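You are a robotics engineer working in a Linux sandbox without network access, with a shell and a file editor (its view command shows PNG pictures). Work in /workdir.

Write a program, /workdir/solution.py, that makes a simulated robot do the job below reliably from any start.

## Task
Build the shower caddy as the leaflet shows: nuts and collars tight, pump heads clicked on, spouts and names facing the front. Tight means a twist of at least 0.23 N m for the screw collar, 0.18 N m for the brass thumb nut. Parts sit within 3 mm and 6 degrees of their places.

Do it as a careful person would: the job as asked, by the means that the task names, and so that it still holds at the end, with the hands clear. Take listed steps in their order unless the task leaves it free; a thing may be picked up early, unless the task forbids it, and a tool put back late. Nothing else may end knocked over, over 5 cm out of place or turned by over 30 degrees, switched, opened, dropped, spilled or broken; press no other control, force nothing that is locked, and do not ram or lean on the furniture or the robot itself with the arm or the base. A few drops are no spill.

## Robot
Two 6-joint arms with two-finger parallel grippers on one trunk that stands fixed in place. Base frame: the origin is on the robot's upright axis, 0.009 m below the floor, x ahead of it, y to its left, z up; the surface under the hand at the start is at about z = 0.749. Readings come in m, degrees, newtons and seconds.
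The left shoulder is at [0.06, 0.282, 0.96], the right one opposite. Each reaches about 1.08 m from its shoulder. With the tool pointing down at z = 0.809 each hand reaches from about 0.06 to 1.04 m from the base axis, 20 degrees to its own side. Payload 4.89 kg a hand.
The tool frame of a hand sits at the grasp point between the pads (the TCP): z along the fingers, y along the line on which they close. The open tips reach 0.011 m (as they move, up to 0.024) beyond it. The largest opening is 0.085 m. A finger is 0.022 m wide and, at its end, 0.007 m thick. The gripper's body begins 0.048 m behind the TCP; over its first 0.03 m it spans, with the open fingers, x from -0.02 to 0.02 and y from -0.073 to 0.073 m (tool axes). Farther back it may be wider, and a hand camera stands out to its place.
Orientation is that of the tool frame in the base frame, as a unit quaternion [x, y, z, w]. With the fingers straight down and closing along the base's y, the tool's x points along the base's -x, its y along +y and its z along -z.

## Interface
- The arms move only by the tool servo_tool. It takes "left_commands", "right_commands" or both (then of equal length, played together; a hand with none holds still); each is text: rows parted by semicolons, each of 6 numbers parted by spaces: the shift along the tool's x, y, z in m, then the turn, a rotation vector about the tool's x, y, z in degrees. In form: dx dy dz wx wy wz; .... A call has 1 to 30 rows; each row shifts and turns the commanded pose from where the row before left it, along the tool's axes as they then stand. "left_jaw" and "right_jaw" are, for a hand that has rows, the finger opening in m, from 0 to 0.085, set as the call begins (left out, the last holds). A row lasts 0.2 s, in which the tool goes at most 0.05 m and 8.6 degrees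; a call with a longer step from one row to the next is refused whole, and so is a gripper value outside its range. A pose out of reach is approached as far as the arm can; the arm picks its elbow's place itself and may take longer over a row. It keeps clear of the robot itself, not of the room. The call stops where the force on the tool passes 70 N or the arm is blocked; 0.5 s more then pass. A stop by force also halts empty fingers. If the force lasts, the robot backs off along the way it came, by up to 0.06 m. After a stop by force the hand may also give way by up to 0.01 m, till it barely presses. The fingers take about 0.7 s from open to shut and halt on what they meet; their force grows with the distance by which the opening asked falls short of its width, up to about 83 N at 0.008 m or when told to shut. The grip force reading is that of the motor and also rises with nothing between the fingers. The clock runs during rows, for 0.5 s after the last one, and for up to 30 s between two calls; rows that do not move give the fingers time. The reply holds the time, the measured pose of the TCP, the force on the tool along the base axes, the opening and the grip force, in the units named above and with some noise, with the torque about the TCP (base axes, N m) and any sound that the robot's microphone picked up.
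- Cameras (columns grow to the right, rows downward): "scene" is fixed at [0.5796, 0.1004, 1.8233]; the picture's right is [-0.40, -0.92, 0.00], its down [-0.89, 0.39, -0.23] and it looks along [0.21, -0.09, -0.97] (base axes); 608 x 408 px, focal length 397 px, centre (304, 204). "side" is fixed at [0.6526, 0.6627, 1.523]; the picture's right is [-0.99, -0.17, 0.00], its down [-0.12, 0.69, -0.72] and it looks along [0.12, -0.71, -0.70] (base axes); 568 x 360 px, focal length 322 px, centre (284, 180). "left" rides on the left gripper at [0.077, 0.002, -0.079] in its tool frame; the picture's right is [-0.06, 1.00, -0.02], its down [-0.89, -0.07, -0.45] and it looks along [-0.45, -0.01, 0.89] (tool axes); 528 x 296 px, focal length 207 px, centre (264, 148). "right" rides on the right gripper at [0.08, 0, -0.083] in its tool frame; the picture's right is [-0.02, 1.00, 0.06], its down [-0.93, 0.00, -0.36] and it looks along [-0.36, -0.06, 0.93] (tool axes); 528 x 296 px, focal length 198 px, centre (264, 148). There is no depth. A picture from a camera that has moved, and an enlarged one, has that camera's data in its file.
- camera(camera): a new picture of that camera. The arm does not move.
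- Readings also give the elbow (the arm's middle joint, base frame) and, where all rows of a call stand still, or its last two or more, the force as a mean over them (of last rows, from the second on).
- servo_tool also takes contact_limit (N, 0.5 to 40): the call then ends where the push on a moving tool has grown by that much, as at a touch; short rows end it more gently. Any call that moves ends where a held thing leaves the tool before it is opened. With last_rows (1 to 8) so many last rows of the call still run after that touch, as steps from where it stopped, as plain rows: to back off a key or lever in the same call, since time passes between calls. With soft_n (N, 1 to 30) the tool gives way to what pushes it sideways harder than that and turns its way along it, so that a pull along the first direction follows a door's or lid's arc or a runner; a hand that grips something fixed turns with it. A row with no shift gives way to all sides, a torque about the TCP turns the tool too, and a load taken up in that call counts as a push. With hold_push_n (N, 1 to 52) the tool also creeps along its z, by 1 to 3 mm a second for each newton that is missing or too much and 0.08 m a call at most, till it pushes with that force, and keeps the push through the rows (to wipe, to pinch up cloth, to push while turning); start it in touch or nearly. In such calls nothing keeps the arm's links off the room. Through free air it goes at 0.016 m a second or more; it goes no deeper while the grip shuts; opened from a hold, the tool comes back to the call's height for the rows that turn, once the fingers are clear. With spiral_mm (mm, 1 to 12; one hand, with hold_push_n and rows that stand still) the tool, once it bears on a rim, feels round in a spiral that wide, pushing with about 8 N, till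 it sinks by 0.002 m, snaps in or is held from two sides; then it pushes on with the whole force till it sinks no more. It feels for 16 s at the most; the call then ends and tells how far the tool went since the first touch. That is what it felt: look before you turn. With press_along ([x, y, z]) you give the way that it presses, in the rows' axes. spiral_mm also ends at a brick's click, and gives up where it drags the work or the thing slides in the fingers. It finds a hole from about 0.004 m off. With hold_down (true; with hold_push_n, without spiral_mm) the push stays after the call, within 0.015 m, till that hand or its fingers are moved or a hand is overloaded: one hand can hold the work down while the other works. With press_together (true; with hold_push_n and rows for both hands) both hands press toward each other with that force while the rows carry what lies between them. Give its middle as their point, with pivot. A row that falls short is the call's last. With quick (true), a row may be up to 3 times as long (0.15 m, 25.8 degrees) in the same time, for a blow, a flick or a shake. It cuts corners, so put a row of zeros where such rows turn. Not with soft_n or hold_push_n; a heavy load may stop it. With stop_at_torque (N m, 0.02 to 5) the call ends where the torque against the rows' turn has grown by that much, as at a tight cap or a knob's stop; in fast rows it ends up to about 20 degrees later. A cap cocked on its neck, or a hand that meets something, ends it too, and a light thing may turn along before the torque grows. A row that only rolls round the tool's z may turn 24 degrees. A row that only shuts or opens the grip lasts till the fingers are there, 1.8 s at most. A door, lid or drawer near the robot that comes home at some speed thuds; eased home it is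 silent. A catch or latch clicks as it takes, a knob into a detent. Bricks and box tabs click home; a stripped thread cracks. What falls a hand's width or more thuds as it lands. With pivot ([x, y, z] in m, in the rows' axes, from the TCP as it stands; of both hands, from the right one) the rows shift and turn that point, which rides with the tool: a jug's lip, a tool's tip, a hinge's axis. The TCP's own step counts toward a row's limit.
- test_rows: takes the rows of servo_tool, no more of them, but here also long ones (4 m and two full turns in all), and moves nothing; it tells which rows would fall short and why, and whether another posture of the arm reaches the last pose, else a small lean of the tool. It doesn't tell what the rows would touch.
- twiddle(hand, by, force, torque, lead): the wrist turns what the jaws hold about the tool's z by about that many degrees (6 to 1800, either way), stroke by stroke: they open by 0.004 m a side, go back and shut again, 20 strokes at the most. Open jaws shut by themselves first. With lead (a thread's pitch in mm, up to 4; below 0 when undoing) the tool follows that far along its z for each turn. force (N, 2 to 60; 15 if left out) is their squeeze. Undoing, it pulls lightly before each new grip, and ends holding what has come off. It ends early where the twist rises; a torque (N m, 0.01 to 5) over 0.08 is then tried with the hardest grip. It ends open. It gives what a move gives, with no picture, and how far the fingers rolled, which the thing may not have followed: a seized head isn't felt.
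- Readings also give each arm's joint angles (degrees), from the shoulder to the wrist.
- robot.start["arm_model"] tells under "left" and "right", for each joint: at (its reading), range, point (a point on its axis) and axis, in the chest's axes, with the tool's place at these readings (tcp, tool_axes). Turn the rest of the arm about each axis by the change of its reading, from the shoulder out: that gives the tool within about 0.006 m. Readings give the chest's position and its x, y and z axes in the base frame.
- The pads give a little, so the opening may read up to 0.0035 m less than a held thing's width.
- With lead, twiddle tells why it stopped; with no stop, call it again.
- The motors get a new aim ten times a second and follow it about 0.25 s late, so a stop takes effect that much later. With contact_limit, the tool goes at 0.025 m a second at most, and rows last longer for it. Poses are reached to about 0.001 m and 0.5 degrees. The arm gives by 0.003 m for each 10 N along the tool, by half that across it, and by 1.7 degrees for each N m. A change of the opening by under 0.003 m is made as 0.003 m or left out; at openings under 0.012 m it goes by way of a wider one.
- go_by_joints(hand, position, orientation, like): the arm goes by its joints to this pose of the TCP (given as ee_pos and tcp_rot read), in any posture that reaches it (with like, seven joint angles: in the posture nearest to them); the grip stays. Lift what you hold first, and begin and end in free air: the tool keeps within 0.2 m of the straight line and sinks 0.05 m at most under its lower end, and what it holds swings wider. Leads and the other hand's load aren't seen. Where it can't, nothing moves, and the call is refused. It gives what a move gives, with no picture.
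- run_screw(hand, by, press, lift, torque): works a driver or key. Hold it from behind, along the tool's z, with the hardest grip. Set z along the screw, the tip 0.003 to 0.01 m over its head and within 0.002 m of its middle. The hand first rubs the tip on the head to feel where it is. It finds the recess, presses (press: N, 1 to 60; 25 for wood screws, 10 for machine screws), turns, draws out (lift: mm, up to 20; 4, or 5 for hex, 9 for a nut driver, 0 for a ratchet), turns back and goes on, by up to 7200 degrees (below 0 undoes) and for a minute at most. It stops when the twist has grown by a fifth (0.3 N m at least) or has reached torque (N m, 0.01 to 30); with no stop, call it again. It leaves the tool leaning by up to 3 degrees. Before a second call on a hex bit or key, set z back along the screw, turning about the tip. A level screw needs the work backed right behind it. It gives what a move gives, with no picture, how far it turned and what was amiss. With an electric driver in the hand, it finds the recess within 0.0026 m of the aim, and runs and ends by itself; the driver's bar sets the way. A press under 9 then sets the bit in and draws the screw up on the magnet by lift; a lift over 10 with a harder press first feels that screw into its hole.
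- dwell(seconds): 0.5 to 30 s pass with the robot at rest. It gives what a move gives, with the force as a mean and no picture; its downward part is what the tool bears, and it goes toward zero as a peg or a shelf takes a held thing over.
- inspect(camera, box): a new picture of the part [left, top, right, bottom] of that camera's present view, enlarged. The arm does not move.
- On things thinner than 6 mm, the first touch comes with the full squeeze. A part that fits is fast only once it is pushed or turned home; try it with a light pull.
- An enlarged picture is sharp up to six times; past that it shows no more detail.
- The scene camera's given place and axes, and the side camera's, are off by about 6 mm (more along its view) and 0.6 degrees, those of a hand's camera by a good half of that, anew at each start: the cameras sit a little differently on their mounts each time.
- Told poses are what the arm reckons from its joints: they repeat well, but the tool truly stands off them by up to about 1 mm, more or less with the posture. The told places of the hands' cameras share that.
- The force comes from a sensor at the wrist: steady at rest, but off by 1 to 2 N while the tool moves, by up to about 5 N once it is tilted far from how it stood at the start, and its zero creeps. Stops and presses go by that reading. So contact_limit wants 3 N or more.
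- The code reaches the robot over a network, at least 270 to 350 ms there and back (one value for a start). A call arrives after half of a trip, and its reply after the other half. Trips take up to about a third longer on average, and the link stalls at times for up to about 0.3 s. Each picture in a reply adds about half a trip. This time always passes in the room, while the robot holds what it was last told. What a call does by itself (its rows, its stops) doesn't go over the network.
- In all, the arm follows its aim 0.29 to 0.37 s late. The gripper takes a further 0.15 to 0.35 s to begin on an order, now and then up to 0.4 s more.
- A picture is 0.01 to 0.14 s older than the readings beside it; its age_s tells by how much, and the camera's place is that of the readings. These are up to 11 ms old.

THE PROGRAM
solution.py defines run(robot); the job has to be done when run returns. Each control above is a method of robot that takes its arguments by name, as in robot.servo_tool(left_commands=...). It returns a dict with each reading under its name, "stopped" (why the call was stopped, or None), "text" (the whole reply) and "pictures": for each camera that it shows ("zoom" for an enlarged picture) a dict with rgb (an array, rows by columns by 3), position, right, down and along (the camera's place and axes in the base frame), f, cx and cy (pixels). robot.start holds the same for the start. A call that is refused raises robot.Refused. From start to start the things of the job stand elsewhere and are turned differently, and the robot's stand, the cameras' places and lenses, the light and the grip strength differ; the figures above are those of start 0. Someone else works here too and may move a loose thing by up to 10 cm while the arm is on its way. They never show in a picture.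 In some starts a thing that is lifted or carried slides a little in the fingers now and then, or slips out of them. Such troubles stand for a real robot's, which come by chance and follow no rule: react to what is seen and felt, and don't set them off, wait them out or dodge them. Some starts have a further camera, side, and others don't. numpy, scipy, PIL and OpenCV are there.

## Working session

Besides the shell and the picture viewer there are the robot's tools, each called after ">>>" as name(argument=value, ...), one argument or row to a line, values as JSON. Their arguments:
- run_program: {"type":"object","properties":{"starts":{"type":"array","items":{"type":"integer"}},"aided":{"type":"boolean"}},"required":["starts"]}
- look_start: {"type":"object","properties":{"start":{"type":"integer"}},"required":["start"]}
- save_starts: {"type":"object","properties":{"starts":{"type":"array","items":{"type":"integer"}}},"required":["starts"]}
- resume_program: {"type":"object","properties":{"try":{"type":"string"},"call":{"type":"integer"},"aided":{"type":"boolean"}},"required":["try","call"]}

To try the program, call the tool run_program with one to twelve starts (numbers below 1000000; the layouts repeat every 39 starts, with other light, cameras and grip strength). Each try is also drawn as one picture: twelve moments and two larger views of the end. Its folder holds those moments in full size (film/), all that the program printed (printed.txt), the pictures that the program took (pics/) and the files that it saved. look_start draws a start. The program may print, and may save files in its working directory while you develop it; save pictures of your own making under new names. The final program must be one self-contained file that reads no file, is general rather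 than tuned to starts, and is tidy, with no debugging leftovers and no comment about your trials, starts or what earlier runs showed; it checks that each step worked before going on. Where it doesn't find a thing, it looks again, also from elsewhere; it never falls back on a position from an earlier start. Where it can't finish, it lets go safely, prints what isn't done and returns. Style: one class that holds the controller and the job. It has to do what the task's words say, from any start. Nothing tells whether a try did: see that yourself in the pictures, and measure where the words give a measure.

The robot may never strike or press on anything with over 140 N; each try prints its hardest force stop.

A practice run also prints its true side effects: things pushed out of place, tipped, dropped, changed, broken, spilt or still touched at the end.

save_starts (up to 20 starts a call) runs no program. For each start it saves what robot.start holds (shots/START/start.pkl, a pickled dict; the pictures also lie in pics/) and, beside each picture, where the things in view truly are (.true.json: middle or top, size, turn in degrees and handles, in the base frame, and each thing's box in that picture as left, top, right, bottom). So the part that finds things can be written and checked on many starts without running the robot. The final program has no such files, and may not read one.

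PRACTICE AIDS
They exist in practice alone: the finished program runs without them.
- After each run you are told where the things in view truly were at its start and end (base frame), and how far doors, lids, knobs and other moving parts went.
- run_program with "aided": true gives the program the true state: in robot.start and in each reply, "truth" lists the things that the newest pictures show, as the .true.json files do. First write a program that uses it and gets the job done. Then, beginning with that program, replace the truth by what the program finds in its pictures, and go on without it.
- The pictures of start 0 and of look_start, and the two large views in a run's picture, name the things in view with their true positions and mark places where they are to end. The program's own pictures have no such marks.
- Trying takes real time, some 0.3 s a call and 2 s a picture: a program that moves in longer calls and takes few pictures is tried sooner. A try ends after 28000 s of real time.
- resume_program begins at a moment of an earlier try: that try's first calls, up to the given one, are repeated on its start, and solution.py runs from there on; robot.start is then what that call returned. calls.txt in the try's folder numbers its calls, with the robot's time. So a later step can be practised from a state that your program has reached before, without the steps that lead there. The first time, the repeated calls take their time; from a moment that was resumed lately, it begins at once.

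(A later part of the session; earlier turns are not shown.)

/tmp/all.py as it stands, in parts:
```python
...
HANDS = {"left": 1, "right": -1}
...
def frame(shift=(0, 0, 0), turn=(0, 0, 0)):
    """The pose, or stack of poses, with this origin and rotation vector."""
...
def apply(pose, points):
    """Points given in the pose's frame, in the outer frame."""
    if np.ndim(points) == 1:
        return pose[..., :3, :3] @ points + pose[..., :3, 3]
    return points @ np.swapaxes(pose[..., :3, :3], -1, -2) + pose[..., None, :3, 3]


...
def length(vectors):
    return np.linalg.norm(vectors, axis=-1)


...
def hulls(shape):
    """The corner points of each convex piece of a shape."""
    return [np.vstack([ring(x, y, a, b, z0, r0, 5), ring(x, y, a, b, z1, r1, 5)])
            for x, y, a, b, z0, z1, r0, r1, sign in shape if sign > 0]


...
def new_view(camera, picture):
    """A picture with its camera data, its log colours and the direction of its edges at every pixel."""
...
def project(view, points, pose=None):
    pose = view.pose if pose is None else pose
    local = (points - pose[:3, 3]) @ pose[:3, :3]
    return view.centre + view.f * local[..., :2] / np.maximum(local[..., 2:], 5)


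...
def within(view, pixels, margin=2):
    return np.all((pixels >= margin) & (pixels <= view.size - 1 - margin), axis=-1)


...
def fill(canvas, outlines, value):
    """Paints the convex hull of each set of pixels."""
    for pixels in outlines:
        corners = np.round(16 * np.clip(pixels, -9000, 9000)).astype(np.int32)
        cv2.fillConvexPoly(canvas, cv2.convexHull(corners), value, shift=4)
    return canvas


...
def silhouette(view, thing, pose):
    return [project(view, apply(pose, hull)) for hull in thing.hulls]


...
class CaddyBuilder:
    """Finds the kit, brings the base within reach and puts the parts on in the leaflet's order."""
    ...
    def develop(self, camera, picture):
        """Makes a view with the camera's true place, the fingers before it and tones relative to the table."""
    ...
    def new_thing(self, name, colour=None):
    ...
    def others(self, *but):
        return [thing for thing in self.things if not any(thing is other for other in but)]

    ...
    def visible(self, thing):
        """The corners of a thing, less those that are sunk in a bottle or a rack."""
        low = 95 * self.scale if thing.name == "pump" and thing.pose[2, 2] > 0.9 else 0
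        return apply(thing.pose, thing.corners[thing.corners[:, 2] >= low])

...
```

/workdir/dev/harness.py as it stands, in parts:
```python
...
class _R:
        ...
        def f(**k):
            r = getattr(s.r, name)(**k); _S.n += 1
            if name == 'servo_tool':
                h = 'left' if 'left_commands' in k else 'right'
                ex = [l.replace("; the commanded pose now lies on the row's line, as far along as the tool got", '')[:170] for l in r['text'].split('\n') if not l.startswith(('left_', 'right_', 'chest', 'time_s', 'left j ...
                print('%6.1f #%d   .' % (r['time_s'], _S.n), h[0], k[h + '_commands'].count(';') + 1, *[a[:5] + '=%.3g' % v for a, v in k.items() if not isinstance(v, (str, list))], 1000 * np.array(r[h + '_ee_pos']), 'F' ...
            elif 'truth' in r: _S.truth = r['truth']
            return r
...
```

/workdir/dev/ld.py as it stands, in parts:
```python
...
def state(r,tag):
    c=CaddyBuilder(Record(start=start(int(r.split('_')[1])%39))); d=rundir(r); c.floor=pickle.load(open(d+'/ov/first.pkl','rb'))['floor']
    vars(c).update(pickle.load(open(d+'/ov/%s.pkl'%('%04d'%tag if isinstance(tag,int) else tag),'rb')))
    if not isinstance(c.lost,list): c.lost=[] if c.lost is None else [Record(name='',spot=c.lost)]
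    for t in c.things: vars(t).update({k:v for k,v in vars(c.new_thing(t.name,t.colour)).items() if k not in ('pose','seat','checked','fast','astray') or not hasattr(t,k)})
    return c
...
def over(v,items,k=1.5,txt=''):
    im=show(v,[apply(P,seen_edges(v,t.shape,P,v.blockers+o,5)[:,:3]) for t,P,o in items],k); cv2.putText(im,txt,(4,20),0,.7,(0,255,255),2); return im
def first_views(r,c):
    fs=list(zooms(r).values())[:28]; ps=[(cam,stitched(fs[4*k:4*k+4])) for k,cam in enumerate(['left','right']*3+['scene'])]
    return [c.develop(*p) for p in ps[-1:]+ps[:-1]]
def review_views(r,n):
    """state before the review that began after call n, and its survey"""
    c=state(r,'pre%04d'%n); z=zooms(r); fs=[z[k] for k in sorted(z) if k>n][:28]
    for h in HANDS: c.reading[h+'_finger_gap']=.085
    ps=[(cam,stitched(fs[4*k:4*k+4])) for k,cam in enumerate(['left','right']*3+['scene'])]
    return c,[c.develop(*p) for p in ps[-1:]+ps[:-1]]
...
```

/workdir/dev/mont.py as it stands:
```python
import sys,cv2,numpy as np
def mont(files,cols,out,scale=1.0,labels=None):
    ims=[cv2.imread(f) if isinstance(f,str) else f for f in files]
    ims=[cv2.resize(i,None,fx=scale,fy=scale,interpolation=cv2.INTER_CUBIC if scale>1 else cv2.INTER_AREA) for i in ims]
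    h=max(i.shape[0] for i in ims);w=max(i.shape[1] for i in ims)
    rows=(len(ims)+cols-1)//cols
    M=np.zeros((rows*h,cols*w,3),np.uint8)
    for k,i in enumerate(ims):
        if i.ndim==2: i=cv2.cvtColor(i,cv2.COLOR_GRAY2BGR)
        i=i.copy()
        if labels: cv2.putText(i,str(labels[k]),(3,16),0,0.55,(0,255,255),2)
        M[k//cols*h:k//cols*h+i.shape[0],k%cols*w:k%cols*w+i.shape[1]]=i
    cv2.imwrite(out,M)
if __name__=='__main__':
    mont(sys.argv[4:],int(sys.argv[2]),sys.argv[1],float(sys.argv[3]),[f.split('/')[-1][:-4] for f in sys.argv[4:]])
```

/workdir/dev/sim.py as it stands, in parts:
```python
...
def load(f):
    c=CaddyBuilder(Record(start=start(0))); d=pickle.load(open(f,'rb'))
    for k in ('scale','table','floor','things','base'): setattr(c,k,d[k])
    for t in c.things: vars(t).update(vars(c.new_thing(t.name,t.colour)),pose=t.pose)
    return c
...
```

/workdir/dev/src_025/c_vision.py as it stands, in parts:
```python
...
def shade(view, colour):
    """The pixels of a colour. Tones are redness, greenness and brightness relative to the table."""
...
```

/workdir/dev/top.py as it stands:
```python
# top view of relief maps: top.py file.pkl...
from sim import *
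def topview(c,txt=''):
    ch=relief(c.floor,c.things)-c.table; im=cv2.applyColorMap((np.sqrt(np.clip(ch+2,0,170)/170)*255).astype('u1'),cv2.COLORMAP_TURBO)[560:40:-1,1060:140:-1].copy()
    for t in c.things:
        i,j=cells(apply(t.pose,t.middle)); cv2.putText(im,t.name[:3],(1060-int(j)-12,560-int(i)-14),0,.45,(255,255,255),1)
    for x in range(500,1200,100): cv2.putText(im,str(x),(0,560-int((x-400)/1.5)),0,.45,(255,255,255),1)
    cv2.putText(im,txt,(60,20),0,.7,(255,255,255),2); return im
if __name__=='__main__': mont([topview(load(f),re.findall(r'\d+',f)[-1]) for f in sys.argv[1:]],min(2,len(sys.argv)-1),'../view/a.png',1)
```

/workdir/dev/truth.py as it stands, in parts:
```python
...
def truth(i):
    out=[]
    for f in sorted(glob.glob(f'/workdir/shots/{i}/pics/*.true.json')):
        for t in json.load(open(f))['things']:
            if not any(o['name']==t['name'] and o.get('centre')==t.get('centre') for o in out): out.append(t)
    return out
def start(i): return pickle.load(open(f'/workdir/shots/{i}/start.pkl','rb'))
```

View /workdir/view/a.png

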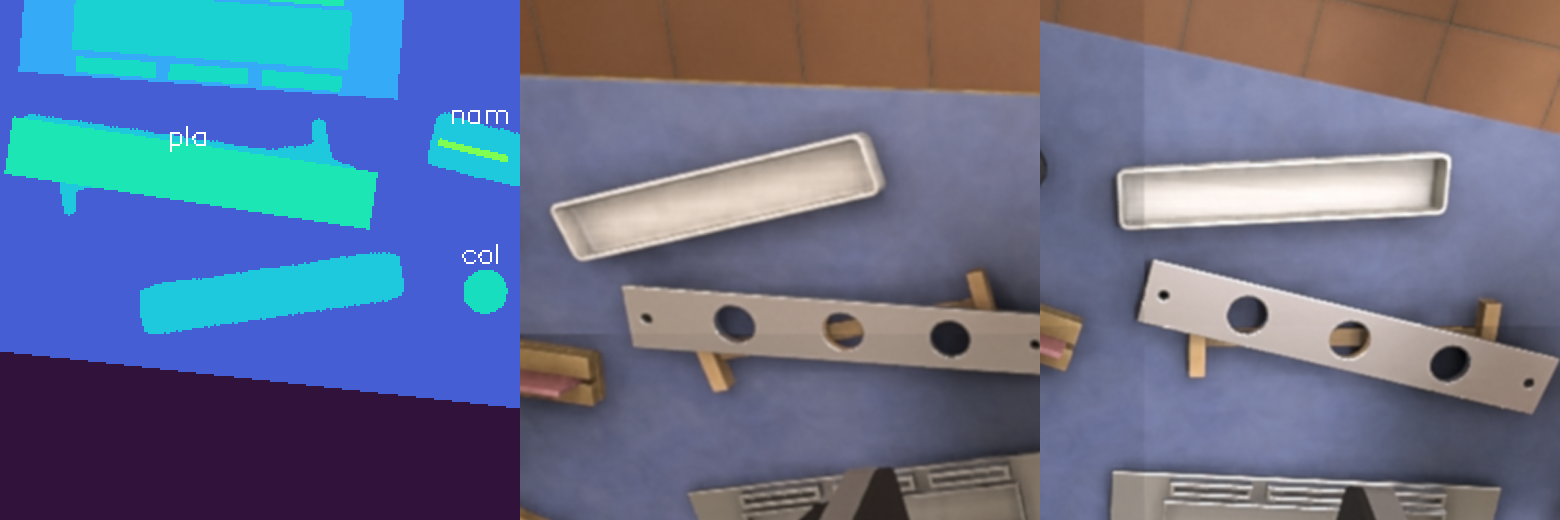

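```bash
cd /workdir/dev && cat > t1.py <<'EOF'
from top import *
c=state('025_48','first'); a=topview(c,'48')
v=first_views('025_48',c)
b=over(v[0],[(t,t.pose,[]) for t in c.things],1.3)[200:720,330:1250]
print(c.cast,c.wood)
def m(v): 
    return np.dstack([shade(v,'light'),shade(v,'table'),shade(v,'wood')])*255
d=cv2.resize(m(v[0]),None,fx=1.3,fy=1.3)[200:720,330:1250]
mont([a,b,d,cv2.resize(m(v[2]),(920,520))],2,'../view/a.png',1)
EOF
python3 t1.py; sed -n 1,110p ../src/c_vision.py
```

```text
{'scene': array([-0.26, -0.1 ,  4.85], dtype=float32), 'left': array([-0.25, -0.1 ,  4.63], dtype=float32), 'right': array([-0.3 , -0.1 ,  4.78], dtype=float32)} [0.88 0.18]


# ---------------------------------------------------------------- pictures

def camera_pose(picture):
    axes = np.array([picture["right"], picture["down"], picture["along"]]).T
    return frame(1000 * np.asarray(picture["position"]), np.degrees(Rotation.from_matrix(axes).as_rotvec()))


def new_view(camera, picture):
    """A picture with its camera data, its log colours and the direction of its edges at every pixel."""
    light = cv2.GaussianBlur((picture["rgb"].astype(np.float32) / 255) ** 2.2, (0, 0), 0.7)
    gx, gy = (cv2.Sobel(perceived(light), -1, i, 1 - i, scale=1 / 8) for i in (1, 0))
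    xx, xy, yy = (cv2.GaussianBlur(g.sum(2), (0, 0), 0.8) for g in (gx * gx, gx * gy, gy * gy))
    noise = float(np.percentile((xx + yy)[::3, ::3], 30)) + 0.05
    r, g, b = np.moveaxis(np.log(255 * light ** (1 / 2.2) + 4), -1, 0)
    told = camera_pose(picture)
    return Record(camera=camera, light=light, tone=np.dstack([r - b, g - (r + b) / 2, (r + g + b) / 3]),
                  grain=np.dstack([xx - yy, 2 * xy]) / (xx + yy + 4 * noise)[..., None], noise=noise ** 0.5,
                  told=told, pose=told, f=picture["f"], centre=np.array([picture["cx"], picture["cy"]]) - 0.5,
                  size=np.array(light.shape[1::-1]), tool=None, blockers=[], masks={}, heed=None)


def perceived(light):
    return 255 * (np.maximum(light, 0) + 0.001) ** 0.25


def shade(view, colour):
    """The pixels of a colour. Tones are redness, greenness and brightness relative to the table."""
    if colour not in view.masks:
        red, green, bright = np.moveaxis(view.tone, -1, 0)
        warm = red - 0.36
        redder, greener = red - view.wood[0], green - view.wood[1]
        grey = (abs(warm) < 0.21) & (abs(green) < 0.09)
        view.masks = {name: mask.astype(np.uint8) for name, mask in {
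            "table": (abs(red - 0.02) < 0.13) & (abs(green) < 0.06) & (abs(bright + 0.1) < 0.6),
            "light": grey & (bright > -0.15),
            "dark": (grey & (bright < 0.05)) | ((warm < 0) & (abs(green) < 0.09) & (bright < -0.7)),
            "green": (green > 0.12) & (green > 0.55 * warm),
            "pink": (green < -0.06) & (greener < -0.13) & (redder < 0.05) & (warm > 0.03),
            "orange": (redder > 0.12) & (greener < 0.32 * redder - 0.06),
            "brass": (warm > 0.2) & (greener > 0.13 * redder + 0.035) & (green < 0.7 * warm),
            "wood": (warm > 0.15) & (abs(redder) < 0.45) & (abs(greener - 0.2 * redder) < 0.12),
        }.items()}
    return view.masks[colour]


def heeding(view, heed):
    """A view in which the edges count only by this share at each pixel."""
    heed = np.float32(0.1 + 0.9 * heed)
    return Record(**dict(vars(view), grain=view.grain * heed[..., None],
                         heed=heed if view.heed is None else heed * view.heed))


def focused(view, thing, pose):
    """A near view of a name plate with those edges played down that do not border on its colour."""
    size = thing.radius / pixel_size(view, pose[:3, 3])
    if thing.name != "name" or size < 55 or shade(view, thing.colour).sum() < 0.04 * size ** 2:
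        return view
    return heeding(view, cv2.dilate(shade(view, thing.colour), np.ones((7, 7))))


def project(view, points, pose=None):
    pose = view.pose if pose is None else pose
    local = (points - pose[:3, 3]) @ pose[:3, :3]
    return view.centre + view.f * local[..., :2] / np.maximum(local[..., 2:], 5)


def sight(view, pixel, through, normal=Z):
    """Where a pixel's ray meets the plane through a point."""
    ray = view.pose[:3, :3] @ np.r_[(pixel - view.centre) / view.f, 1]
    return view.pose[:3, 3] + ray * ((through - view.pose[:3, 3]) @ normal) / (ray @ normal)


def pixel_size(view, point):
    return max((point - view.pose[:3, 3]) @ view.pose[:3, 2], 60) / view.f


def within(view, pixels, margin=2):
    return np.all((pixels >= margin) & (pixels <= view.size - 1 - margin), axis=-1)


def sample(image, pixels, mode=cv2.INTER_LINEAR):
    grid = np.asarray(pixels, np.float32).reshape(len(pixels), -1, 2)
    values = cv2.remap(image, grid, None, mode, borderMode=cv2.BORDER_REPLICATE)
    return values.reshape(pixels.shape[:-1] + image.shape[2:])


def fill(canvas, outlines, value):
    """Paints the convex hull of each set of pixels."""
    for pixels in outlines:
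        corners = np.round(16 * np.clip(pixels, -9000, 9000)).astype(np.int32)
        cv2.fillConvexPoly(canvas, cv2.convexHull(corners), value, shift=4)
    return canvas


def seen_edges(view, shape, pose, others=(), spacing=4):
    """The edges of a shape, in its own frame, that neither it nor the other (shape, pose) pairs hide."""
    eye = view.pose[:3, 3]
    middle = apply(pose, Z * shape[:, 5].max() / 2)
    found = edges(shape, apply(inverse(pose), eye), max(spacing * pixel_size(view, middle), 0.4))
    found = found[within(view, project(view, apply(pose, found[:, :3])))]
    for body, place in [(shape, pose), *others]:
        back = inverse(place)
        found = found[~hidden(body, apply(back @ pose, found[:, :3]), apply(back, eye))]
    return found


def edge_pixels(view, found, pose, camera=None):
    """Where edge points fall in a view, and their normals there."""
```

View /workdir/view/a.png

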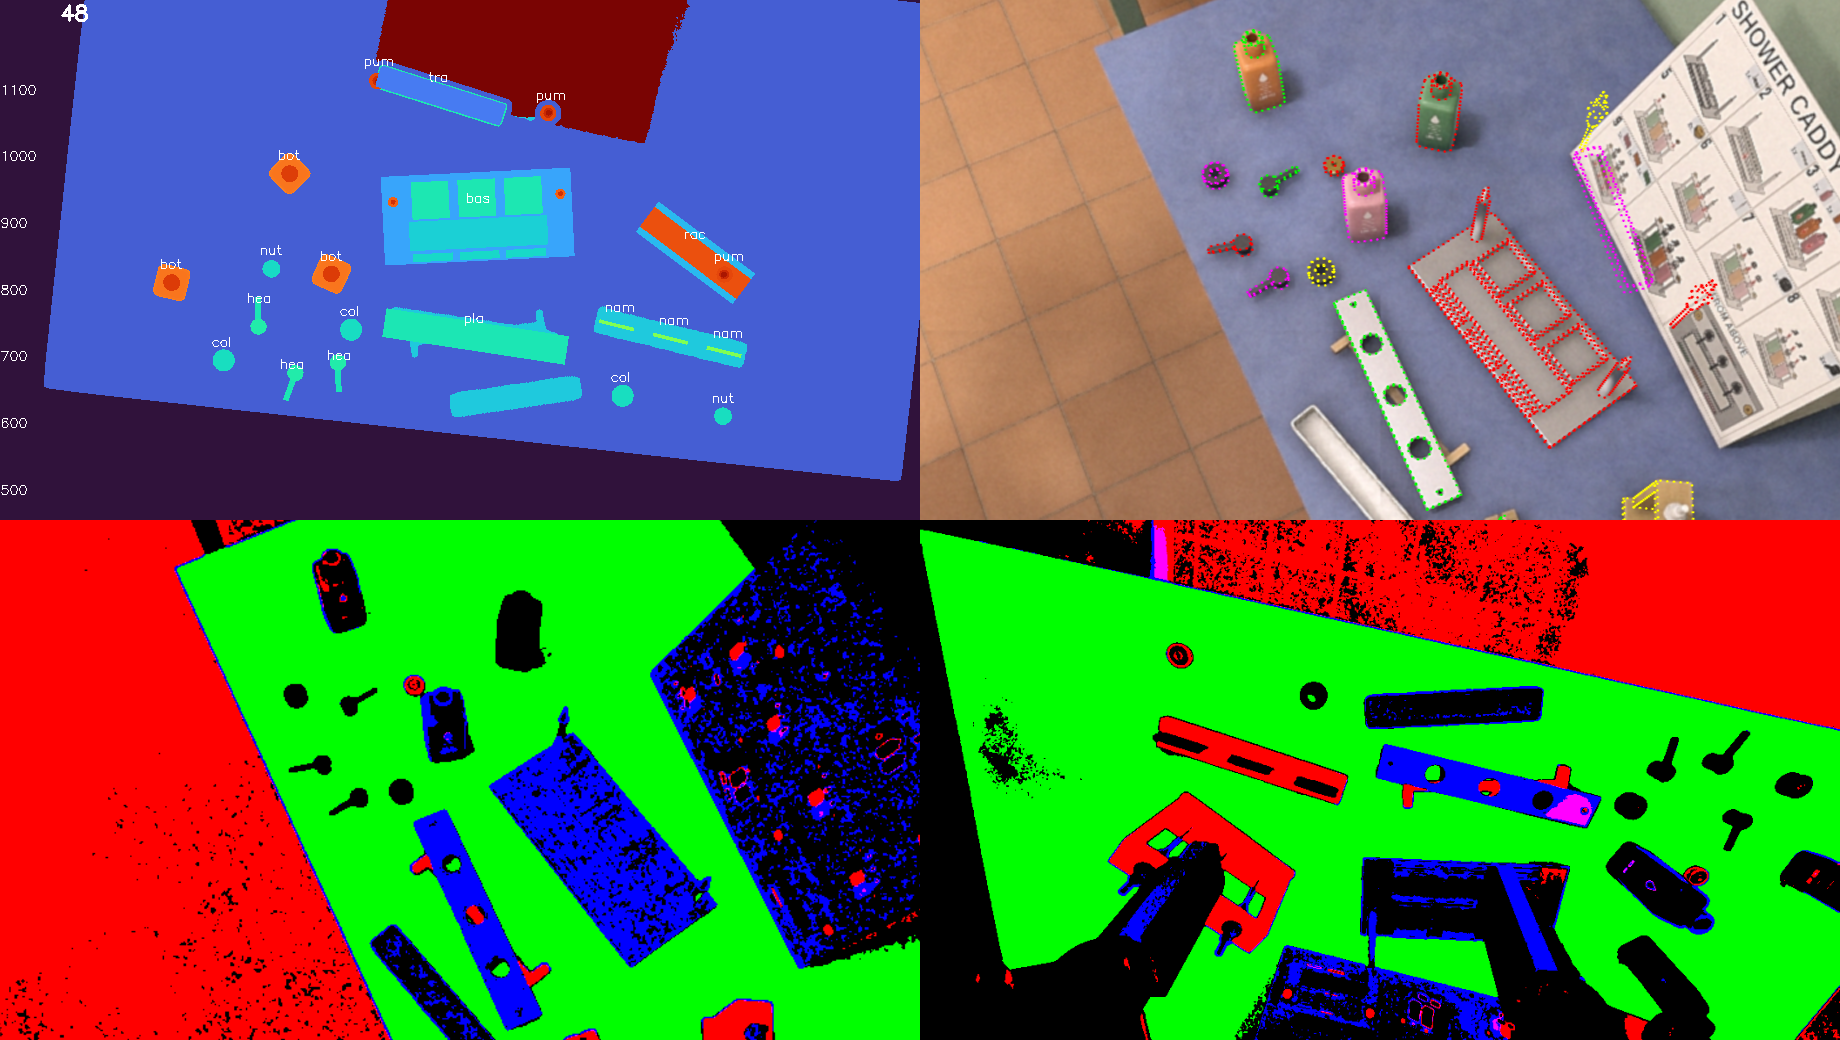

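>>> save_starts(
  starts=[100,101,102,103,104,105,106,107,108,109,110,111,112,113,114,115,116,117,118,119],
)

```text
shots/100: start.pkl, pics/000_scene.true.json, pics/000_right.true.json, pics/000_left.true.json, pics/000_side.true.json
shots/101: start.pkl, pics/000_scene.true.json, pics/000_right.true.json, pics/000_left.true.json, pics/000_side.true.json
shots/102: start.pkl, pics/000_scene.true.json, pics/000_right.true.json, pics/000_left.true.json, pics/000_side.true.json
shots/103: start.pkl, pics/000_scene.true.json, pics/000_right.true.json, pics/000_left.true.json, pics/000_side.true.json
shots/104: start.pkl, pics/000_scene.true.json, pics/000_right.true.json, pics/000_left.true.json, pics/000_side.true.json
shots/105: start.pkl, pics/000_scene.true.json, pics/000_right.true.json, pics/000_left.true.json, pics/000_side.true.json
shots/106: start.pkl, pics/000_scene.true.json, pics/000_right.true.json, pics/000_left.true.json, pics/000_side.true.json
shots/107: start.pkl, pics/000_scene.true.json, pics/000_right.true.json, pics/000_left.true.json, pics/000_side.true.json
shots/108: start.pkl, pics/000_scene.true.json, pics/000_right.true.json, pics/000_left.true.json, pics/000_side.true.json
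shots/109: start.pkl, pics/000_scene.true.json, pics/000_right.true.json, pics/000_left.true.json, pics/000_side.true.json
shots/110: start.pkl, pics/000_scene.true.json, pics/000_right.true.json, pics/000_left.true.json, pics/000_side.true.json
shots/111: start.pkl, pics/000_scene.true.json, pics/000_right.true.json, pics/000_left.true.json, pics/000_side.true.json
shots/112: start.pkl, pics/000_scene.true.json, pics/000_right.true.json, pics/000_left.true.json, pics/000_side.true.json
shots/113: start.pkl, pics/000_scene.true.json, pics/000_right.true.json, pics/000_left.true.json, pics/000_side.true.json
shots/114: start.pkl, pics/000_scene.true.json, pics/000_right.true.json, pics/000_left.true.json, pics/000_side.true.json
shots/115: start.pkl, pics/000_scene.true.json, pics/000_right.true.json, pics/000_left.true.json, pics/000_side.true.json
shots/116: start.pkl, pics/000_scene.true.json, pics/000_right.true.json, pics/000_left.true.json, pics/000_side.true.json
shots/117: start.pkl, pics/000_scene.true.json, pics/000_right.true.json, pics/000_left.true.json, pics/000_side.true.json
shots/118: start.pkl, pics/000_scene.true.json, pics/000_right.true.json, pics/000_left.true.json, pics/000_side.true.json
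shots/119: start.pkl, pics/000_scene.true.json, pics/000_right.true.json, pics/000_left.true.json, pics/000_side.true.json
```

```bash
cd /workdir/dev && cat truth.py fl.py; ls; ls ../shots | wc -l; ls ../shots/3 ../shots/3/pics; ls -d ../runs/*/ov/first.pkl | cut -d/ -f3 | tr '\n' ' '
```

```text
import json,glob,pickle,numpy as np
def truth(i):
    out=[]
    for f in sorted(glob.glob(f'/workdir/shots/{i}/pics/*.true.json')):
        for t in json.load(open(f))['things']:
            if not any(o['name']==t['name'] and o.get('centre')==t.get('centre') for o in out): out.append(t)
    return out
def start(i): return pickle.load(open(f'/workdir/shots/{i}/start.pkl','rb'))
# offline first look on saved runs: fl.py 018_7 ...  (writes /tmp/cN.pkl), compares with the truth
from ld import *
import multiprocessing as mp
def go(r):
    i=int(r.split('_')[1]); c0=state(r,'first'); c=CaddyBuilder(Record(start=start(i%39))); c.lens,c.mount,c.reading=c0.lens,c0.mount,c0.reading
    c.review=lambda:0; c.survey=lambda:first_views(r,c); t0=time.process_time(); c.first_look()
    pickle.dump({k:getattr(c,k) for k in ('scale','table','floor','things','base')},open('/tmp/c%d.pkl'%i,'wb'))
    ch=['%s@%.0f,%.0f(%.0f)'%(t.name,*t.pose[:2,3],d) for t in c.things for d in [min([length((t.pose-o.pose)[:3,3]) for o in c0.known(t.name,t.colour)]+[999])] if d>3]
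    return '%s cpu%.0f s%.4f missing %s weak %s changed %s'%(r,time.process_time()-t0,c.scale,[t.name for g in c.missing() for t in g],['%s %.2f'%(t.name,t.clear) for t in c.things if getattr(t,'clear',1)<.56],ch)
if __name__=='__main__':
    for o in mp.Pool(2).imap(go,sys.argv[1:]): print(o,flush=True)
a.py
d1.py
d2.py
d3.py
d4.py
e1.py
e2.py
e3.py
e3lib.py
e4.py
e5.py
e6.py
e7.py
e8.py
e9.py
ed.py
fl.py
ft.py
g1.py
g2.py
g3.py
g4.py
harness.py
ld.py
lg.sh
lib0.py
lie.py
looks
mk.sh
mont.py
ortho.py
ov.sh
p1.py
p10.py
p11.py
p12.py
p13.py
p14.py
p2.py
p3.py
p4.py
p5.py
p6.py
p7.py
p8.py
p9.py
rs.sh
rv.py
s1.py
s2.py
s3.py
s4.py
s5.py
s6.py
s7.py
sim.py
src_019
src_020
src_021
src_023
src_025
sum.py
t1.py
t2.py
t3.py
t4.py
t5.py
t6.py
t7.py
t8.py
top.py
truth.py
u1.py
u2.py
u3.py
u4.py
u5.py
vis.py
x1.py
60
../shots/3:
pics
start.pkl

../shots/3/pics:
000_left.json
000_left.png
000_left.true.json
000_right.json
000_right.png
000_right.true.json
000_scene.json
000_scene.png
000_scene.true.json
000_side.json
000_side.png
000_side.true.json
013_start1 013_start2 013_start3 013_start4 014_start1 014_start2 014_start5 014_start6 016_start1 016_start2 016_start4 016_start7 017_start1 018_start1 018_start4 018_start5 018_start7 019_start11 019_start12 019_start13 019_start14 020_start10 020_start21 020_start23 020_start25 020_start30 020_start33 020_start8 020_start9 021_start21 021_start23 021_start25 021_start33 022_start15 022_start16 022_start17 022_start19 023_start15 023_start16 023_start17 023_start19 024_start20 024_start22 024_start26 024_start27 025_start18 025_start24 025_start29 025_start36 025_start47 025_start48 025_start49 025_start69 
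```

>>> save_starts(
  starts=[120,121,122,123,124,125,126,127,128,129,130,131,132,133,134,135,136,137,138,139],
)

```text
shots/120: start.pkl, pics/000_scene.true.json, pics/000_right.true.json, pics/000_left.true.json, pics/000_side.true.json
shots/121: start.pkl, pics/000_scene.true.json, pics/000_right.true.json, pics/000_left.true.json, pics/000_side.true.json
shots/122: start.pkl, pics/000_scene.true.json, pics/000_right.true.json, pics/000_left.true.json, pics/000_side.true.json
shots/123: start.pkl, pics/000_scene.true.json, pics/000_right.true.json, pics/000_left.true.json, pics/000_side.true.json
shots/124: start.pkl, pics/000_scene.true.json, pics/000_right.true.json, pics/000_left.true.json, pics/000_side.true.json
shots/125: start.pkl, pics/000_scene.true.json, pics/000_right.true.json, pics/000_left.true.json, pics/000_side.true.json
shots/126: start.pkl, pics/000_scene.true.json, pics/000_right.true.json, pics/000_left.true.json, pics/000_side.true.json
shots/127: start.pkl, pics/000_scene.true.json, pics/000_right.true.json, pics/000_left.true.json, pics/000_side.true.json
shots/128: start.pkl, pics/000_scene.true.json, pics/000_right.true.json, pics/000_left.true.json, pics/000_side.true.json
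shots/129: start.pkl, pics/000_scene.true.json, pics/000_right.true.json, pics/000_left.true.json, pics/000_side.true.json
shots/130: start.pkl, pics/000_scene.true.json, pics/000_right.true.json, pics/000_left.true.json, pics/000_side.true.json
shots/131: start.pkl, pics/000_scene.true.json, pics/000_right.true.json, pics/000_left.true.json, pics/000_side.true.json
shots/132: start.pkl, pics/000_scene.true.json, pics/000_right.true.json, pics/000_left.true.json, pics/000_side.true.json
shots/133: start.pkl, pics/000_scene.true.json, pics/000_right.true.json, pics/000_left.true.json, pics/000_side.true.json
shots/134: start.pkl, pics/000_scene.true.json, pics/000_right.true.json, pics/000_left.true.json, pics/000_side.true.json
shots/135: start.pkl, pics/000_scene.true.json, pics/000_right.true.json, pics/000_left.true.json, pics/000_side.true.json
shots/136: start.pkl, pics/000_scene.true.json, pics/000_right.true.json, pics/000_left.true.json, pics/000_side.true.json
shots/137: start.pkl, pics/000_scene.true.json, pics/000_right.true.json, pics/000_left.true.json, pics/000_side.true.json
shots/138: start.pkl, pics/000_scene.true.json, pics/000_right.true.json, pics/000_left.true.json, pics/000_side.true.json
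shots/139: start.pkl, pics/000_scene.true.json, pics/000_right.true.json, pics/000_left.true.json, pics/000_side.true.json
```

```bash
cd /workdir/dev && python3 -c "
import json
d=json.load(open('../shots/100/pics/000_left.true.json')); print(d.keys()); [print(t) for t in d['things'][:3]]; print([t['name'] for t in d['things']])"; sed -n 110,260p ../src/c_vision.py
```

```text
dict_keys(['time_s', 'things'])
{'name': 'caddy base', 'centre': [0.904, -0.026, 0.808], 'size': [0.294, 0.137, 0.135], 'yaw': -85.0, 'tilt': 0, 'foot_top_z': [0.74, 0.875], 'box': [74, 162, 203, 224]}
{'name': 'green caddy bottle', 'centre': [0.847, 0.265, 0.804], 'size': [0.05, 0.05, 0.127], 'yaw': -4.0, 'tilt': 0, 'foot_top_z': [0.74, 0.868], 'box': [234, 169, 259, 213]}
{'name': 'dip tube pump', 'centre': [0.875, -0.252, 0.823], 'size': [0.024, 0.024, 0.145], 'yaw': 88.0, 'tilt': 0, 'foot_top_z': [0.751, 0.896], 'box': [10, 189, 36, 205]}
['caddy base', 'green caddy bottle', 'dip tube pump', 'green name plate', 'orange caddy bottle', 'dip tube pump', 'orange name plate', 'pink caddy bottle', 'dip tube pump', 'pink name plate', 'lock plate', 'white drip tray', 'screw collar', 'pump head', 'screw collar', 'pump head']
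    """Where edge points fall in a view, and their normals there."""
    pixels = project(view, apply(pose, found[:, :3]), camera)
    along = unit(project(view, apply(pose, found[:, :3] + 0.1 * found[:, 3:]), camera) - pixels)
    return pixels, along[..., ::-1] * (-1, 1)


def doubled(normals):
    return np.stack([normals[..., 0] ** 2 - normals[..., 1] ** 2, 2 * normals[..., 0] * normals[..., 1]], axis=-1)


def support(view, found, poses):
    """From 0 to 1, for one pose or each of several: how well the picture shows these edges."""
    if len(found) < 12:
        return 0.0
    pixels, normals = edge_pixels(view, found, poses)
    return ((sample(view.grain, pixels) * doubled(normals)).sum(-1) * within(view, pixels)).mean(-1)


def nearest_edges(view, pixels, normals, spread):
    """How far along its normal the picture's edge lies from each pixel, and how clear that edge is."""
    offsets = np.arange(-2.5 * spread - 1, 2.5 * spread + 1.01, 0.25)
    lines = pixels[:, None] + offsets[:, None] * normals[:, None]
    beside = (normals[:, ::-1] * (-1.5, 1.5))[:, None]
    profile = sum(sample(view.light, lines + k * beside, cv2.INTER_CUBIC) for k in (-1, 0, 1)) / 3
    slope, contrast = (length(ndimage.gaussian_filter1d(p, 2, axis=1, order=1))
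                       for p in (profile, 4 * perceived(profile) / view.noise))
    if view.heed is not None:
        contrast *= sample(view.heed, lines) ** 2
    peaks = (slope == ndimage.maximum_filter1d(slope, 15, axis=1)) & (contrast > 1.5)
    score = (peaks * contrast ** 0.7 * np.exp(-0.5 * (offsets / spread) ** 2))[:, 1:-1]
    best, rows = score.argmax(1) + 1, np.arange(len(pixels))
    before, peak, after = (slope[rows, best + k] for k in (-1, 0, 1))
    between = np.clip(0.5 * (before - after) / np.minimum(before - 2 * peak + after, -1e-12), -1, 1)
    return offsets[best] + 0.25 * between, score.any(1) * np.minimum(contrast[rows, best] / 6, 1)


def adjust(sightings, place, sigmas, spreads):
    """Fits parameters with these prior sigmas to the (view, edges) sightings.

    place(x) gives, for each sighting, the pose of its edges and the pose of its camera.
    """
    sigmas = np.asarray(sigmas, float)
    x = np.zeros(len(sigmas))

    def pixels_at(values):
        return np.vstack([project(view, apply(pose, found[:, :3]), camera)
                          for (view, found), (pose, camera) in zip(sightings, place(values * sigmas))])

    start = pixels_at(x)
    motion = np.stack([100 * (pixels_at(step) - start) for step in 0.01 * np.eye(len(x))], axis=-1)
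    for spread in spreads:
        misses, normals, weights = [], [], []
        for (view, found), (pose, camera) in zip(sightings, place(x * sigmas)):
            pixels, across = edge_pixels(view, found, pose, camera)
            miss, clear = nearest_edges(view, pixels, across, spread)
            misses.append(miss)
            normals.append(across)
            weights.append(clear * min(1, 40 / len(clear)))
        misses, weights = np.concatenate(misses), np.concatenate(weights)
        slopes = (motion * np.vstack(normals)[..., None]).sum(1)
        step = np.zeros(len(x))
        for _ in range(6):
            trust = weights / (1 + ((misses - slopes @ step) / (0.5 * spread)) ** 2) / spread ** 2
            step = np.linalg.solve((slopes.T * trust) @ slopes + np.eye(len(x)), slopes.T @ (trust * misses) - x)
        x += step
    return x * sigmas


def silhouette(view, thing, pose):
    return [project(view, apply(pose, hull)) for hull in thing.hulls]


def sweep(view, thing, poses, reach, normal=Z, others=()):
    """Slides the thing, in each of the poses, over the picture. Returns the best score and pose."""
    view, size = focused(view, thing, poses[0]), pixel_size(view, apply(poses[0], thing.middle))
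    cell = max(1.0, np.clip(reach / 8, thing.radius / 120, thing.radius / 20) / size)
    colour = shade(view, thing.colour).astype(np.float32) - shade(view, "table")
    evidence = cv2.resize(np.dstack([view.grain * max(1, 0.6 * cell), colour]).astype(np.float32), None,
                          fx=1 / cell, fy=1 / cell, interpolation=cv2.INTER_AREA)
    span = int(reach / size / cell) + 1
    evidence = np.pad(cv2.GaussianBlur(evidence, (0, 0), 0.7), ((span, span + 2), (span, span + 2), (0, 0)))
    best = (-1.0, poses[0])
    for pose in poses:
        found = seen_edges(view, thing.shape, pose, others, 2 * cell)
        if len(found) < 12:
            continue
        pixels, normals = edge_pixels(view, found, pose)
        cells = ((pixels + 0.5) / cell).astype(int)
        low, high = cells.min(0), cells.max(0) + 1
        lines = np.zeros((*(high - low)[::-1], 2), np.float32)
        np.add.at(lines, tuple((cells - low).T[::-1]), doubled(normals) / len(cells))
        area = fill(np.zeros(lines.shape[:2], np.float32),
                    [(outline + 0.5) / cell - 0.5 - low for outline in silhouette(view, thing, pose)], 1)
        area *= fill(np.zeros_like(area), [(pixels + 0.5) / cell - 0.5 - low], 1)
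        template = np.dstack([lines, 0.5 * area / max(area.sum(), 1)]).astype(np.float32)
        window = evidence[low[1]:high[1] + 2 * span, low[0]:high[0] + 2 * span]
        _, score, _, where = cv2.minMaxLoc(cv2.matchTemplate(window, template, cv2.TM_CCORR))
        if score > best[0]:
            anchor = apply(pose, found[:, :3].mean(0))
            there = sight(view, project(view, anchor) + (np.array(where) - span) * cell, anchor, normal)
            best = (score, moved(pose, there - anchor))
    return best


def refine(views, thing, pose, sigmas, axes=np.eye(3), pivot=None, others=()):
    """Fits the thing's edges to the views, free by sigmas along and about the axes. Returns support and pose."""
    pivot = apply(pose, thing.middle) if pivot is None else pivot
    views = [focused(view, thing, pose) for view in views]
    for spreads in ((4, 3, 2, 2), (1.5, 1, 1, 0.7)):
        sightings = [(view, seen_edges(view, thing.shape, pose, [*view.blockers, *others])) for view in views]
        sightings = [(view, found) for view, found in sightings if len(found) >= 12]
        if not sightings:
            return 0.0, pose

        def place(x, start=pose, count=len(sightings)):
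            grown = frame(thing.middle) @ np.diag([1 + x[6]] * 3 + [1]) @ frame(-thing.middle)
            return [(moved(start, axes @ x[:3], axes @ x[3:6], pivot) @ grown, None)] * count

        pose = place(np.r_[adjust(sightings, place, (*sigmas, 0.01 if len(views) > 1 else 0.003), spreads)[:6], 0])[0][0]
    return np.average([support(view, found, pose) for view, found in sightings],
                      weights=[len(found) for _, found in sightings]), pose


def weakest(views, thing, pose, others):
    """The support of the thing's edges in that direction in which they have the least."""
    shown, expected = np.zeros((2, 2)), np.eye(2)
    for view in views:
        pixels, normals = edge_pixels(view, seen_edges(view, thing.shape, pose, [*view.blockers, *others]), pose)
        if len(pixels):
            shown += normals.T * (sample(view.grain, pixels) * doubled(normals)).sum(1) @ normals
            expected += normals.T @ normals
    return np.linalg.eigvals(inverse(expected) @ shown).real.min()


def coverage(view, thing, pose):
    """The share of the thing's outline in the picture that has its colour."""
    area = fill(np.zeros(view.size[::-1], np.uint8), silhouette(view, thing, pose), 1)
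    for shape, place in view.blockers:
        fill(area, [project(view, apply(place, hull)) for hull in hulls(shape)], 0)
    return (area & shade(view, thing.colour)).sum() / max(area.sum(), 1)


def pad_edges(opening):
    """The clearest edges of the two finger pads, in the tool's frame."""
    lines = [((11, 1.6, -35), (11, 1.6, -5)), ((11, 6.65, -35), (11, 6.65, -5)), ((11, 2, -37.5), (11, 6.5, -37.5)),
             ((-11, 0, -30), (-11, 0, -5)), ((-7, 0, 0), (7, 0, 0))]
    return np.vstack([trace((np.array(line) + (0, opening / 2, tip(opening))) * (1, side, 1), 1)
                      for line in lines for side in (1, -1)])
```

```bash
cd /workdir/dev && cat > col.py <<'EOF'
# colour statistics -> /tmp/col.pkl : (source, start, camera, class, pixels' raw tones)
from ld import *
import multiprocessing as mp
NM={'caddy base':'base','lock plate':'plate','white drip tray':'tray','screw collar':'collar','pump head':'head'}
def saved(i):
    s=start(i); out=[]
    for cam in ('scene','left','right'):
        c=CaddyBuilder(Record(start=s)); v=c.develop(cam,s['pictures'][cam]); raw=new_view(cam,s['pictures'][cam]).tone; out.append(('s',i,cam,'table',c.cast[cam][None]))
        T=json.load(open(f'/workdir/shots/{i}/pics/000_{cam}.true.json'))['things']
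        c.scale=[t for t in truth(i) if t['name']=='caddy base'][0]['size'][0]/.284
        for t in T:
            n=NM.get(t['name'],'bottle' if 'bottle' in t['name'] else None)
            if not n or cam!='scene' and n not in('bottle','tray','plate'): continue
            th=c.new_thing(n,t['name'].split()[0] if n=='bottle' else None); P=frame((1000*t['centre'][0],1000*t['centre'][1],1000*t['foot_top_z'][0]),t['yaw']*Z)@frame(-th.middle*(1,1,0))
            o=silhouette(v,th,P); a=np.vstack(o); b=np.array(t['box'],float).reshape(2,2)
            if not within(v,a).all(): continue
            sh=b.mean(0)-.5-(a.min(0)+a.max(0))/2
            if abs(sh).max()>8: continue
            m=cv2.erode(fill(np.zeros(v.size[::-1],'u1'),[q+sh for q in o],1),np.ones((5,5)))>0
            m&=length((raw-c.cast[cam])*(1,2,.3))>.1
            if m.sum()>8: out.append(('s',i,cam,n+(th.colour if n=='bottle' else ''),raw[m]))
    return out
def ran(r):
    c=state(r,'first'); out=[]
    for h in HANDS: c.reading[h+'_finger_gap']=.085
    for v in first_views(r,c)[:3]:
        k=c.cast[v.camera]; out.append(('r',r,v.camera,'table',k[None]))
        for t in c.things:
            m=fill(np.zeros(v.size[::-1],'u1'),silhouette(v,t,t.pose),1)
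            for o in c.others(t): fill(m,silhouette(v,o,o.pose),0) if not (t.name=='pump' and o.name=='rack') else 0
            if t.name=='pump': m&=fill(np.zeros_like(m),[project(v,c.visible(t))],1)
            for sh,pl in v.blockers: fill(m,[project(v,apply(pl,h)) for h in hulls(sh)],0)
            m=cv2.erode(m,np.ones((3,3) if t.name in('name','nut','pump') else (5,5)))>0
            if m.sum()>8: out.append(('r',r,v.camera,t.name+(t.colour if t.name in('bottle','name') else ''),v.tone[m]+k))
    return out
if __name__=='__main__':
    ids=sorted(int(d) for d in os.listdir('/workdir/shots') if d.isdigit())
    rs={int(f.split('start')[1].split('/')[0]):f.split('/')[3].replace('start','') for f in sorted(glob.glob('/workdir/runs/*/ov/first.pkl')) if '017_' not in f}
    with mp.Pool(2) as p: pickle.dump(sum(p.map(saved,ids)+p.map(ran,list(rs.values())),[]),open('/tmp/col.pkl','wb'))
    print(' '.join(rs.values()))
EOF
time python3 col.py; cat > t2.py <<'EOF'
import pickle,numpy as np,collections
np.set_printoptions(precision=2,suppress=True,linewidth=170)
D=pickle.load(open('/tmp/col.pkl','rb')); G=collections.defaultdict(lambda:collections.defaultdict(list))
for s,i,cam,n,t in D: G[s,i,cam][n].append(np.median(t,0))
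for ref in ('table','base','plate',None):
    print('REL',ref); S=collections.defaultdict(list)
    for k,g in G.items():
        if k[2]=='scene' and (ref in g or not ref):
            for n,l in g.items(): S[n]+=[x-(g[ref][0] if ref else 0) for x in l]
    for n,l in sorted(S.items()):
        l=np.array(l); 
        if n!=ref and (ref or n in('table','base','tray','plate')): print('  %-13s %3d'%(n,len(l)),'med',np.median(l,0),'sd',1.48*np.median(abs(l-np.median(l,0)),0),'red',np.percentile(l[:,0],[1,99]),'green',np.percentile(l[:,1],[1,99]))
EOF
python3 t2.py
```

```text
multiprocessing.pool.RemoteTraceback: 
"""
Traceback (most recent call last):
  File "/workdir/dev/col.py", line 15, in saved
    o=silhouette(v,th,P); a=np.vstack(o); b=np.array(t['box'],float).reshape(2,2)
                                                     ~^^^^^^^
KeyError: 'box'
"""

The above exception was the direct cause of the following exception:

Traceback (most recent call last):
  File "/workdir/dev/col.py", line 39, in <module>
    with mp.Pool(2) as p: pickle.dump(sum(p.map(saved,ids)+p.map(ran,list(rs.values())),[]),open('/tmp/col.pkl','wb'))
                                          ~~~~~^^^^^^^^^^^
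KeyError: 'box'

real	0m1.042s
user	0m1.541s
sys	0m0.119s
Traceback (most recent call last):
  File "/workdir/dev/t2.py", line 3, in <module>
    D=pickle.load(open('/tmp/col.pkl','rb')); G=collections.defaultdict(lambda:collections.defaultdict(list))
                  ~~~~^^^^^^^^^^^^^^^^^^^^^
FileNotFoundError: [Errno 2] No such file or directory: '/tmp/col.pkl'
```

```bash
cd /workdir/dev && sed -i "s/if not n or cam/if not n or 'box' not in t or cam/" col.py && time python3 col.py 2>&1 | tail -5 && python3 t2.py
```

```text
018_1 016_2 013_3 018_4 018_5 014_6 018_7 019_11 019_12 019_13 019_14 020_10 021_21 021_23 021_25 020_30 021_33 020_8 020_9 023_15 023_16 023_17 023_19 024_20 024_22 024_26 024_27 025_18 025_24 025_29 025_36 025_47 025_48 025_49 025_69
REL table
  base          114 med [ 0.39 -0.    0.36] sd [0.05 0.04 0.14] red [0.29 0.48] green [-0.05  0.08]
  bottlegreen   114 med [ 0.31  0.35 -0.01] sd [0.06 0.05 0.17] red [0.17 0.41] green [0.29 0.45]
  bottleorange  115 med [1.36 0.07 0.07] sd [0.18 0.08 0.15] red [0.98 1.95] green [-0.09  0.34]
  bottlepink    115 med [ 0.59 -0.18  0.38] sd [0.08 0.05 0.18] red [0.45 0.76] green [-0.3 -0.1]
  collar        265 med [ 0.33 -0.01 -0.47] sd [0.05 0.03 0.17] red [0.22 0.43] green [-0.07  0.06]
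  head          251 med [ 0.36 -0.01 -0.38] sd [0.05 0.04 0.18] red [0.27 0.49] green [-0.07  0.06]
  namegreen      35 med [ 0.56  0.27 -0.01] sd [0.06 0.08 0.11] red [0.39 0.7 ] green [0.18 0.36]
  nameorange     34 med [ 1.28  0.05 -0.05] sd [0.15 0.08 0.2 ] red [1.02 1.72] green [-0.07  0.27]
  namepink       34 med [ 0.69 -0.15  0.24] sd [0.09 0.04 0.17] red [0.47 0.88] green [-0.25 -0.05]
  nut            68 med [1.26 0.22 0.02] sd [0.13 0.08 0.13] red [0.86 1.56] green [0.12 0.36]
  plate         114 med [0.36 0.   0.66] sd [0.05 0.04 0.11] red [0.14 0.47] green [-0.07  0.08]
  pump          105 med [0.39 0.01 0.64] sd [0.05 0.03 0.12] red [0.25 0.47] green [-0.04  0.1 ]
  rack           34 med [0.9  0.07 0.28] sd [0.09 0.04 0.13] red [0.73 1.09] green [-0.02  0.18]
  tray          112 med [0.36 0.01 0.69] sd [0.05 0.04 0.14] red [0.24 0.48] green [-0.06  0.09]
REL base
  bottlegreen   113 med [-0.09  0.35 -0.35] sd [0.05 0.03 0.16] red [-0.18  0.01] green [0.28 0.42]
  bottleorange  114 med [ 0.97  0.07 -0.27] sd [0.18 0.07 0.18] red [0.62 1.54] green [-0.07  0.31]
  bottlepink    114 med [ 0.19 -0.19  0.04] sd [0.05 0.03 0.21] red [0.02 0.35] green [-0.24 -0.13]
  collar        263 med [-0.06 -0.01 -0.81] sd [0.04 0.01 0.15] red [-0.17  0.01] green [-0.04  0.01]
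  head          250 med [-0.03 -0.01 -0.71] sd [0.02 0.01 0.13] red [-0.09  0.05] green [-0.04  0.01]
  namegreen      35 med [ 0.18  0.26 -0.38] sd [0.05 0.04 0.13] red [0.07 0.28] green [0.19 0.33]
  nameorange     34 med [ 0.88  0.07 -0.4 ] sd [0.12 0.07 0.18] red [0.69 1.3 ] green [-0.02  0.25]
  namepink       34 med [ 0.29 -0.13 -0.14] sd [0.08 0.03 0.14] red [0.13 0.46] green [-0.2  -0.06]
  nut            68 med [ 0.88  0.22 -0.36] sd [0.1  0.06 0.07] red [0.57 1.13] green [0.15 0.32]
  plate         113 med [-0.03 -0.    0.3 ] sd [0.02 0.01 0.07] red [-0.18  0.01] green [-0.02  0.05]
  pump          105 med [0.01 0.01 0.26] sd [0.02 0.01 0.06] red [-0.14  0.05] green [0.   0.03]
  rack           34 med [ 0.51  0.08 -0.08] sd [0.07 0.05 0.07] red [0.41 0.68] green [0.02 0.15]
  table         114 med [-0.39  0.   -0.36] sd [0.05 0.04 0.14] red [-0.48 -0.29] green [-0.08  0.05]
  tray          111 med [-0.02  0.01  0.32] sd [0.02 0.01 0.08] red [-0.21  0.02] green [-0.01  0.04]
REL plate
  base          113 med [ 0.03  0.   -0.3 ] sd [0.02 0.01 0.07] red [-0.01  0.18] green [-0.05  0.02]
  bottlegreen   113 med [-0.06  0.35 -0.65] sd [0.06 0.03 0.15] red [-0.17  0.16] green [0.26 0.42]
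  bottleorange  114 med [ 1.01  0.08 -0.58] sd [0.16 0.08 0.2 ] red [0.67 1.57] green [-0.1   0.31]
  bottlepink    114 med [ 0.23 -0.18 -0.24] sd [0.07 0.03 0.2 ] red [0.04 0.43] green [-0.27 -0.13]
  collar        263 med [-0.03 -0.01 -1.11] sd [0.05 0.01 0.15] red [-0.16  0.19] green [-0.05  0.01]
  head          250 med [-0.   -0.01 -1.01] sd [0.04 0.01 0.14] red [-0.07  0.19] green [-0.06  0.01]
  namegreen      35 med [ 0.21  0.27 -0.68] sd [0.06 0.04 0.11] red [0.11 0.38] green [0.18 0.33]
  nameorange     34 med [ 0.91  0.06 -0.68] sd [0.1  0.05 0.16] red [0.76 1.32] green [-0.02  0.24]
  namepink       34 med [ 0.33 -0.14 -0.44] sd [0.07 0.03 0.16] red [0.21 0.52] green [-0.18 -0.1 ]
  nut            68 med [ 0.91  0.23 -0.66] sd [0.07 0.05 0.09] red [0.68 1.18] green [0.12 0.32]
  pump          105 med [ 0.04  0.01 -0.05] sd [0.03 0.01 0.09] red [-0.03  0.18] green [-0.04  0.03]
  rack           34 med [ 0.56  0.07 -0.4 ] sd [0.07 0.04 0.09] red [0.45 0.7 ] green [-0.01  0.15]
  table         114 med [-0.36 -0.   -0.66] sd [0.05 0.04 0.11] red [-0.47 -0.14] green [-0.08  0.07]
  tray          111 med [-0.    0.01  0.02] sd [0.03 0.01 0.1 ] red [-0.09  0.16] green [-0.02  0.03]
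REL None
  base          114 med [0.17 0.01 4.98] sd [0.06 0.04 0.14] red [-0.04  0.35] green [-0.06  0.11]
  plate         114 med [0.14 0.01 5.31] sd [0.07 0.03 0.17] red [-0.08  0.26] green [-0.06  0.11]
  table         115 med [-0.22  0.01  4.63] sd [0.08 0.04 0.18] red [-0.41 -0.1 ] green [-0.1   0.11]
  tray          112 med [0.13 0.02 5.32] sd [0.07 0.04 0.12] red [-0.13  0.27] green [-0.06  0.12]
real	0m20.512s
user	0m34.520s
sys	0m1.786s
```

```bash
cd /workdir/dev && cat > t2.py <<'EOF'
import pickle,numpy as np,collections,cv2
D=pickle.load(open('/tmp/col.pkl','rb')); G=collections.defaultdict(lambda:collections.defaultdict(list))
for s,i,cam,n,t in D: G[s,i,cam][n].append(t)
col=dict(table=(255,80,0),bottlegreen=(0,160,0),namegreen=(0,220,140),bottlepink=(220,80,255),namepink=(140,0,200),bottleorange=(0,120,255),nameorange=(0,0,220),nut=(0,200,220),rack=(40,80,120))
def plot(f,txt):
    im=np.full((480,900,3),255,'u1'); P=lambda r,g:(int(260+r*380),int(280-g*520))
    for r in np.arange(-.6,1.7,.2): cv2.line(im,P(r,-1),P(r,1),(225,)*3); cv2.putText(im,'%.1f'%r,P(r,-.36),0,.4,(0,0,0))
    for g in np.arange(-.3,.6,.1): cv2.line(im,P(-1,g),P(2,g),(225,)*3); cv2.putText(im,'%.1f'%g,P(-.67,g),0,.4,(0,0,0))
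    for k,g in G.items():
        if 'base' not in g: continue
        b=np.median(g['base'][0],0); w=np.median(g['rack'][0],0)-b if 'rack' in g else None
        for n,l in g.items():
            for t in l:
                x=f(np.median(t,0)-b,w)
                if x is not None: cv2.circle(im,P(*x[:2]),2,col.get(n,(90,90,90)),-1)
    cv2.putText(im,txt,(60,20),0,.6,(0,0,0)); return im
cv2.imwrite('../view/a.png',np.hstack([plot(lambda x,w:x,'rel grey'),plot(lambda x,w:None if w is None else (x[0]*.52/w[0],x[1]-x[0]*(w[1]/w[0]-.15)),'wood-normalised')]))
EOF
python3 t2.py
```

```text
(no output)
```

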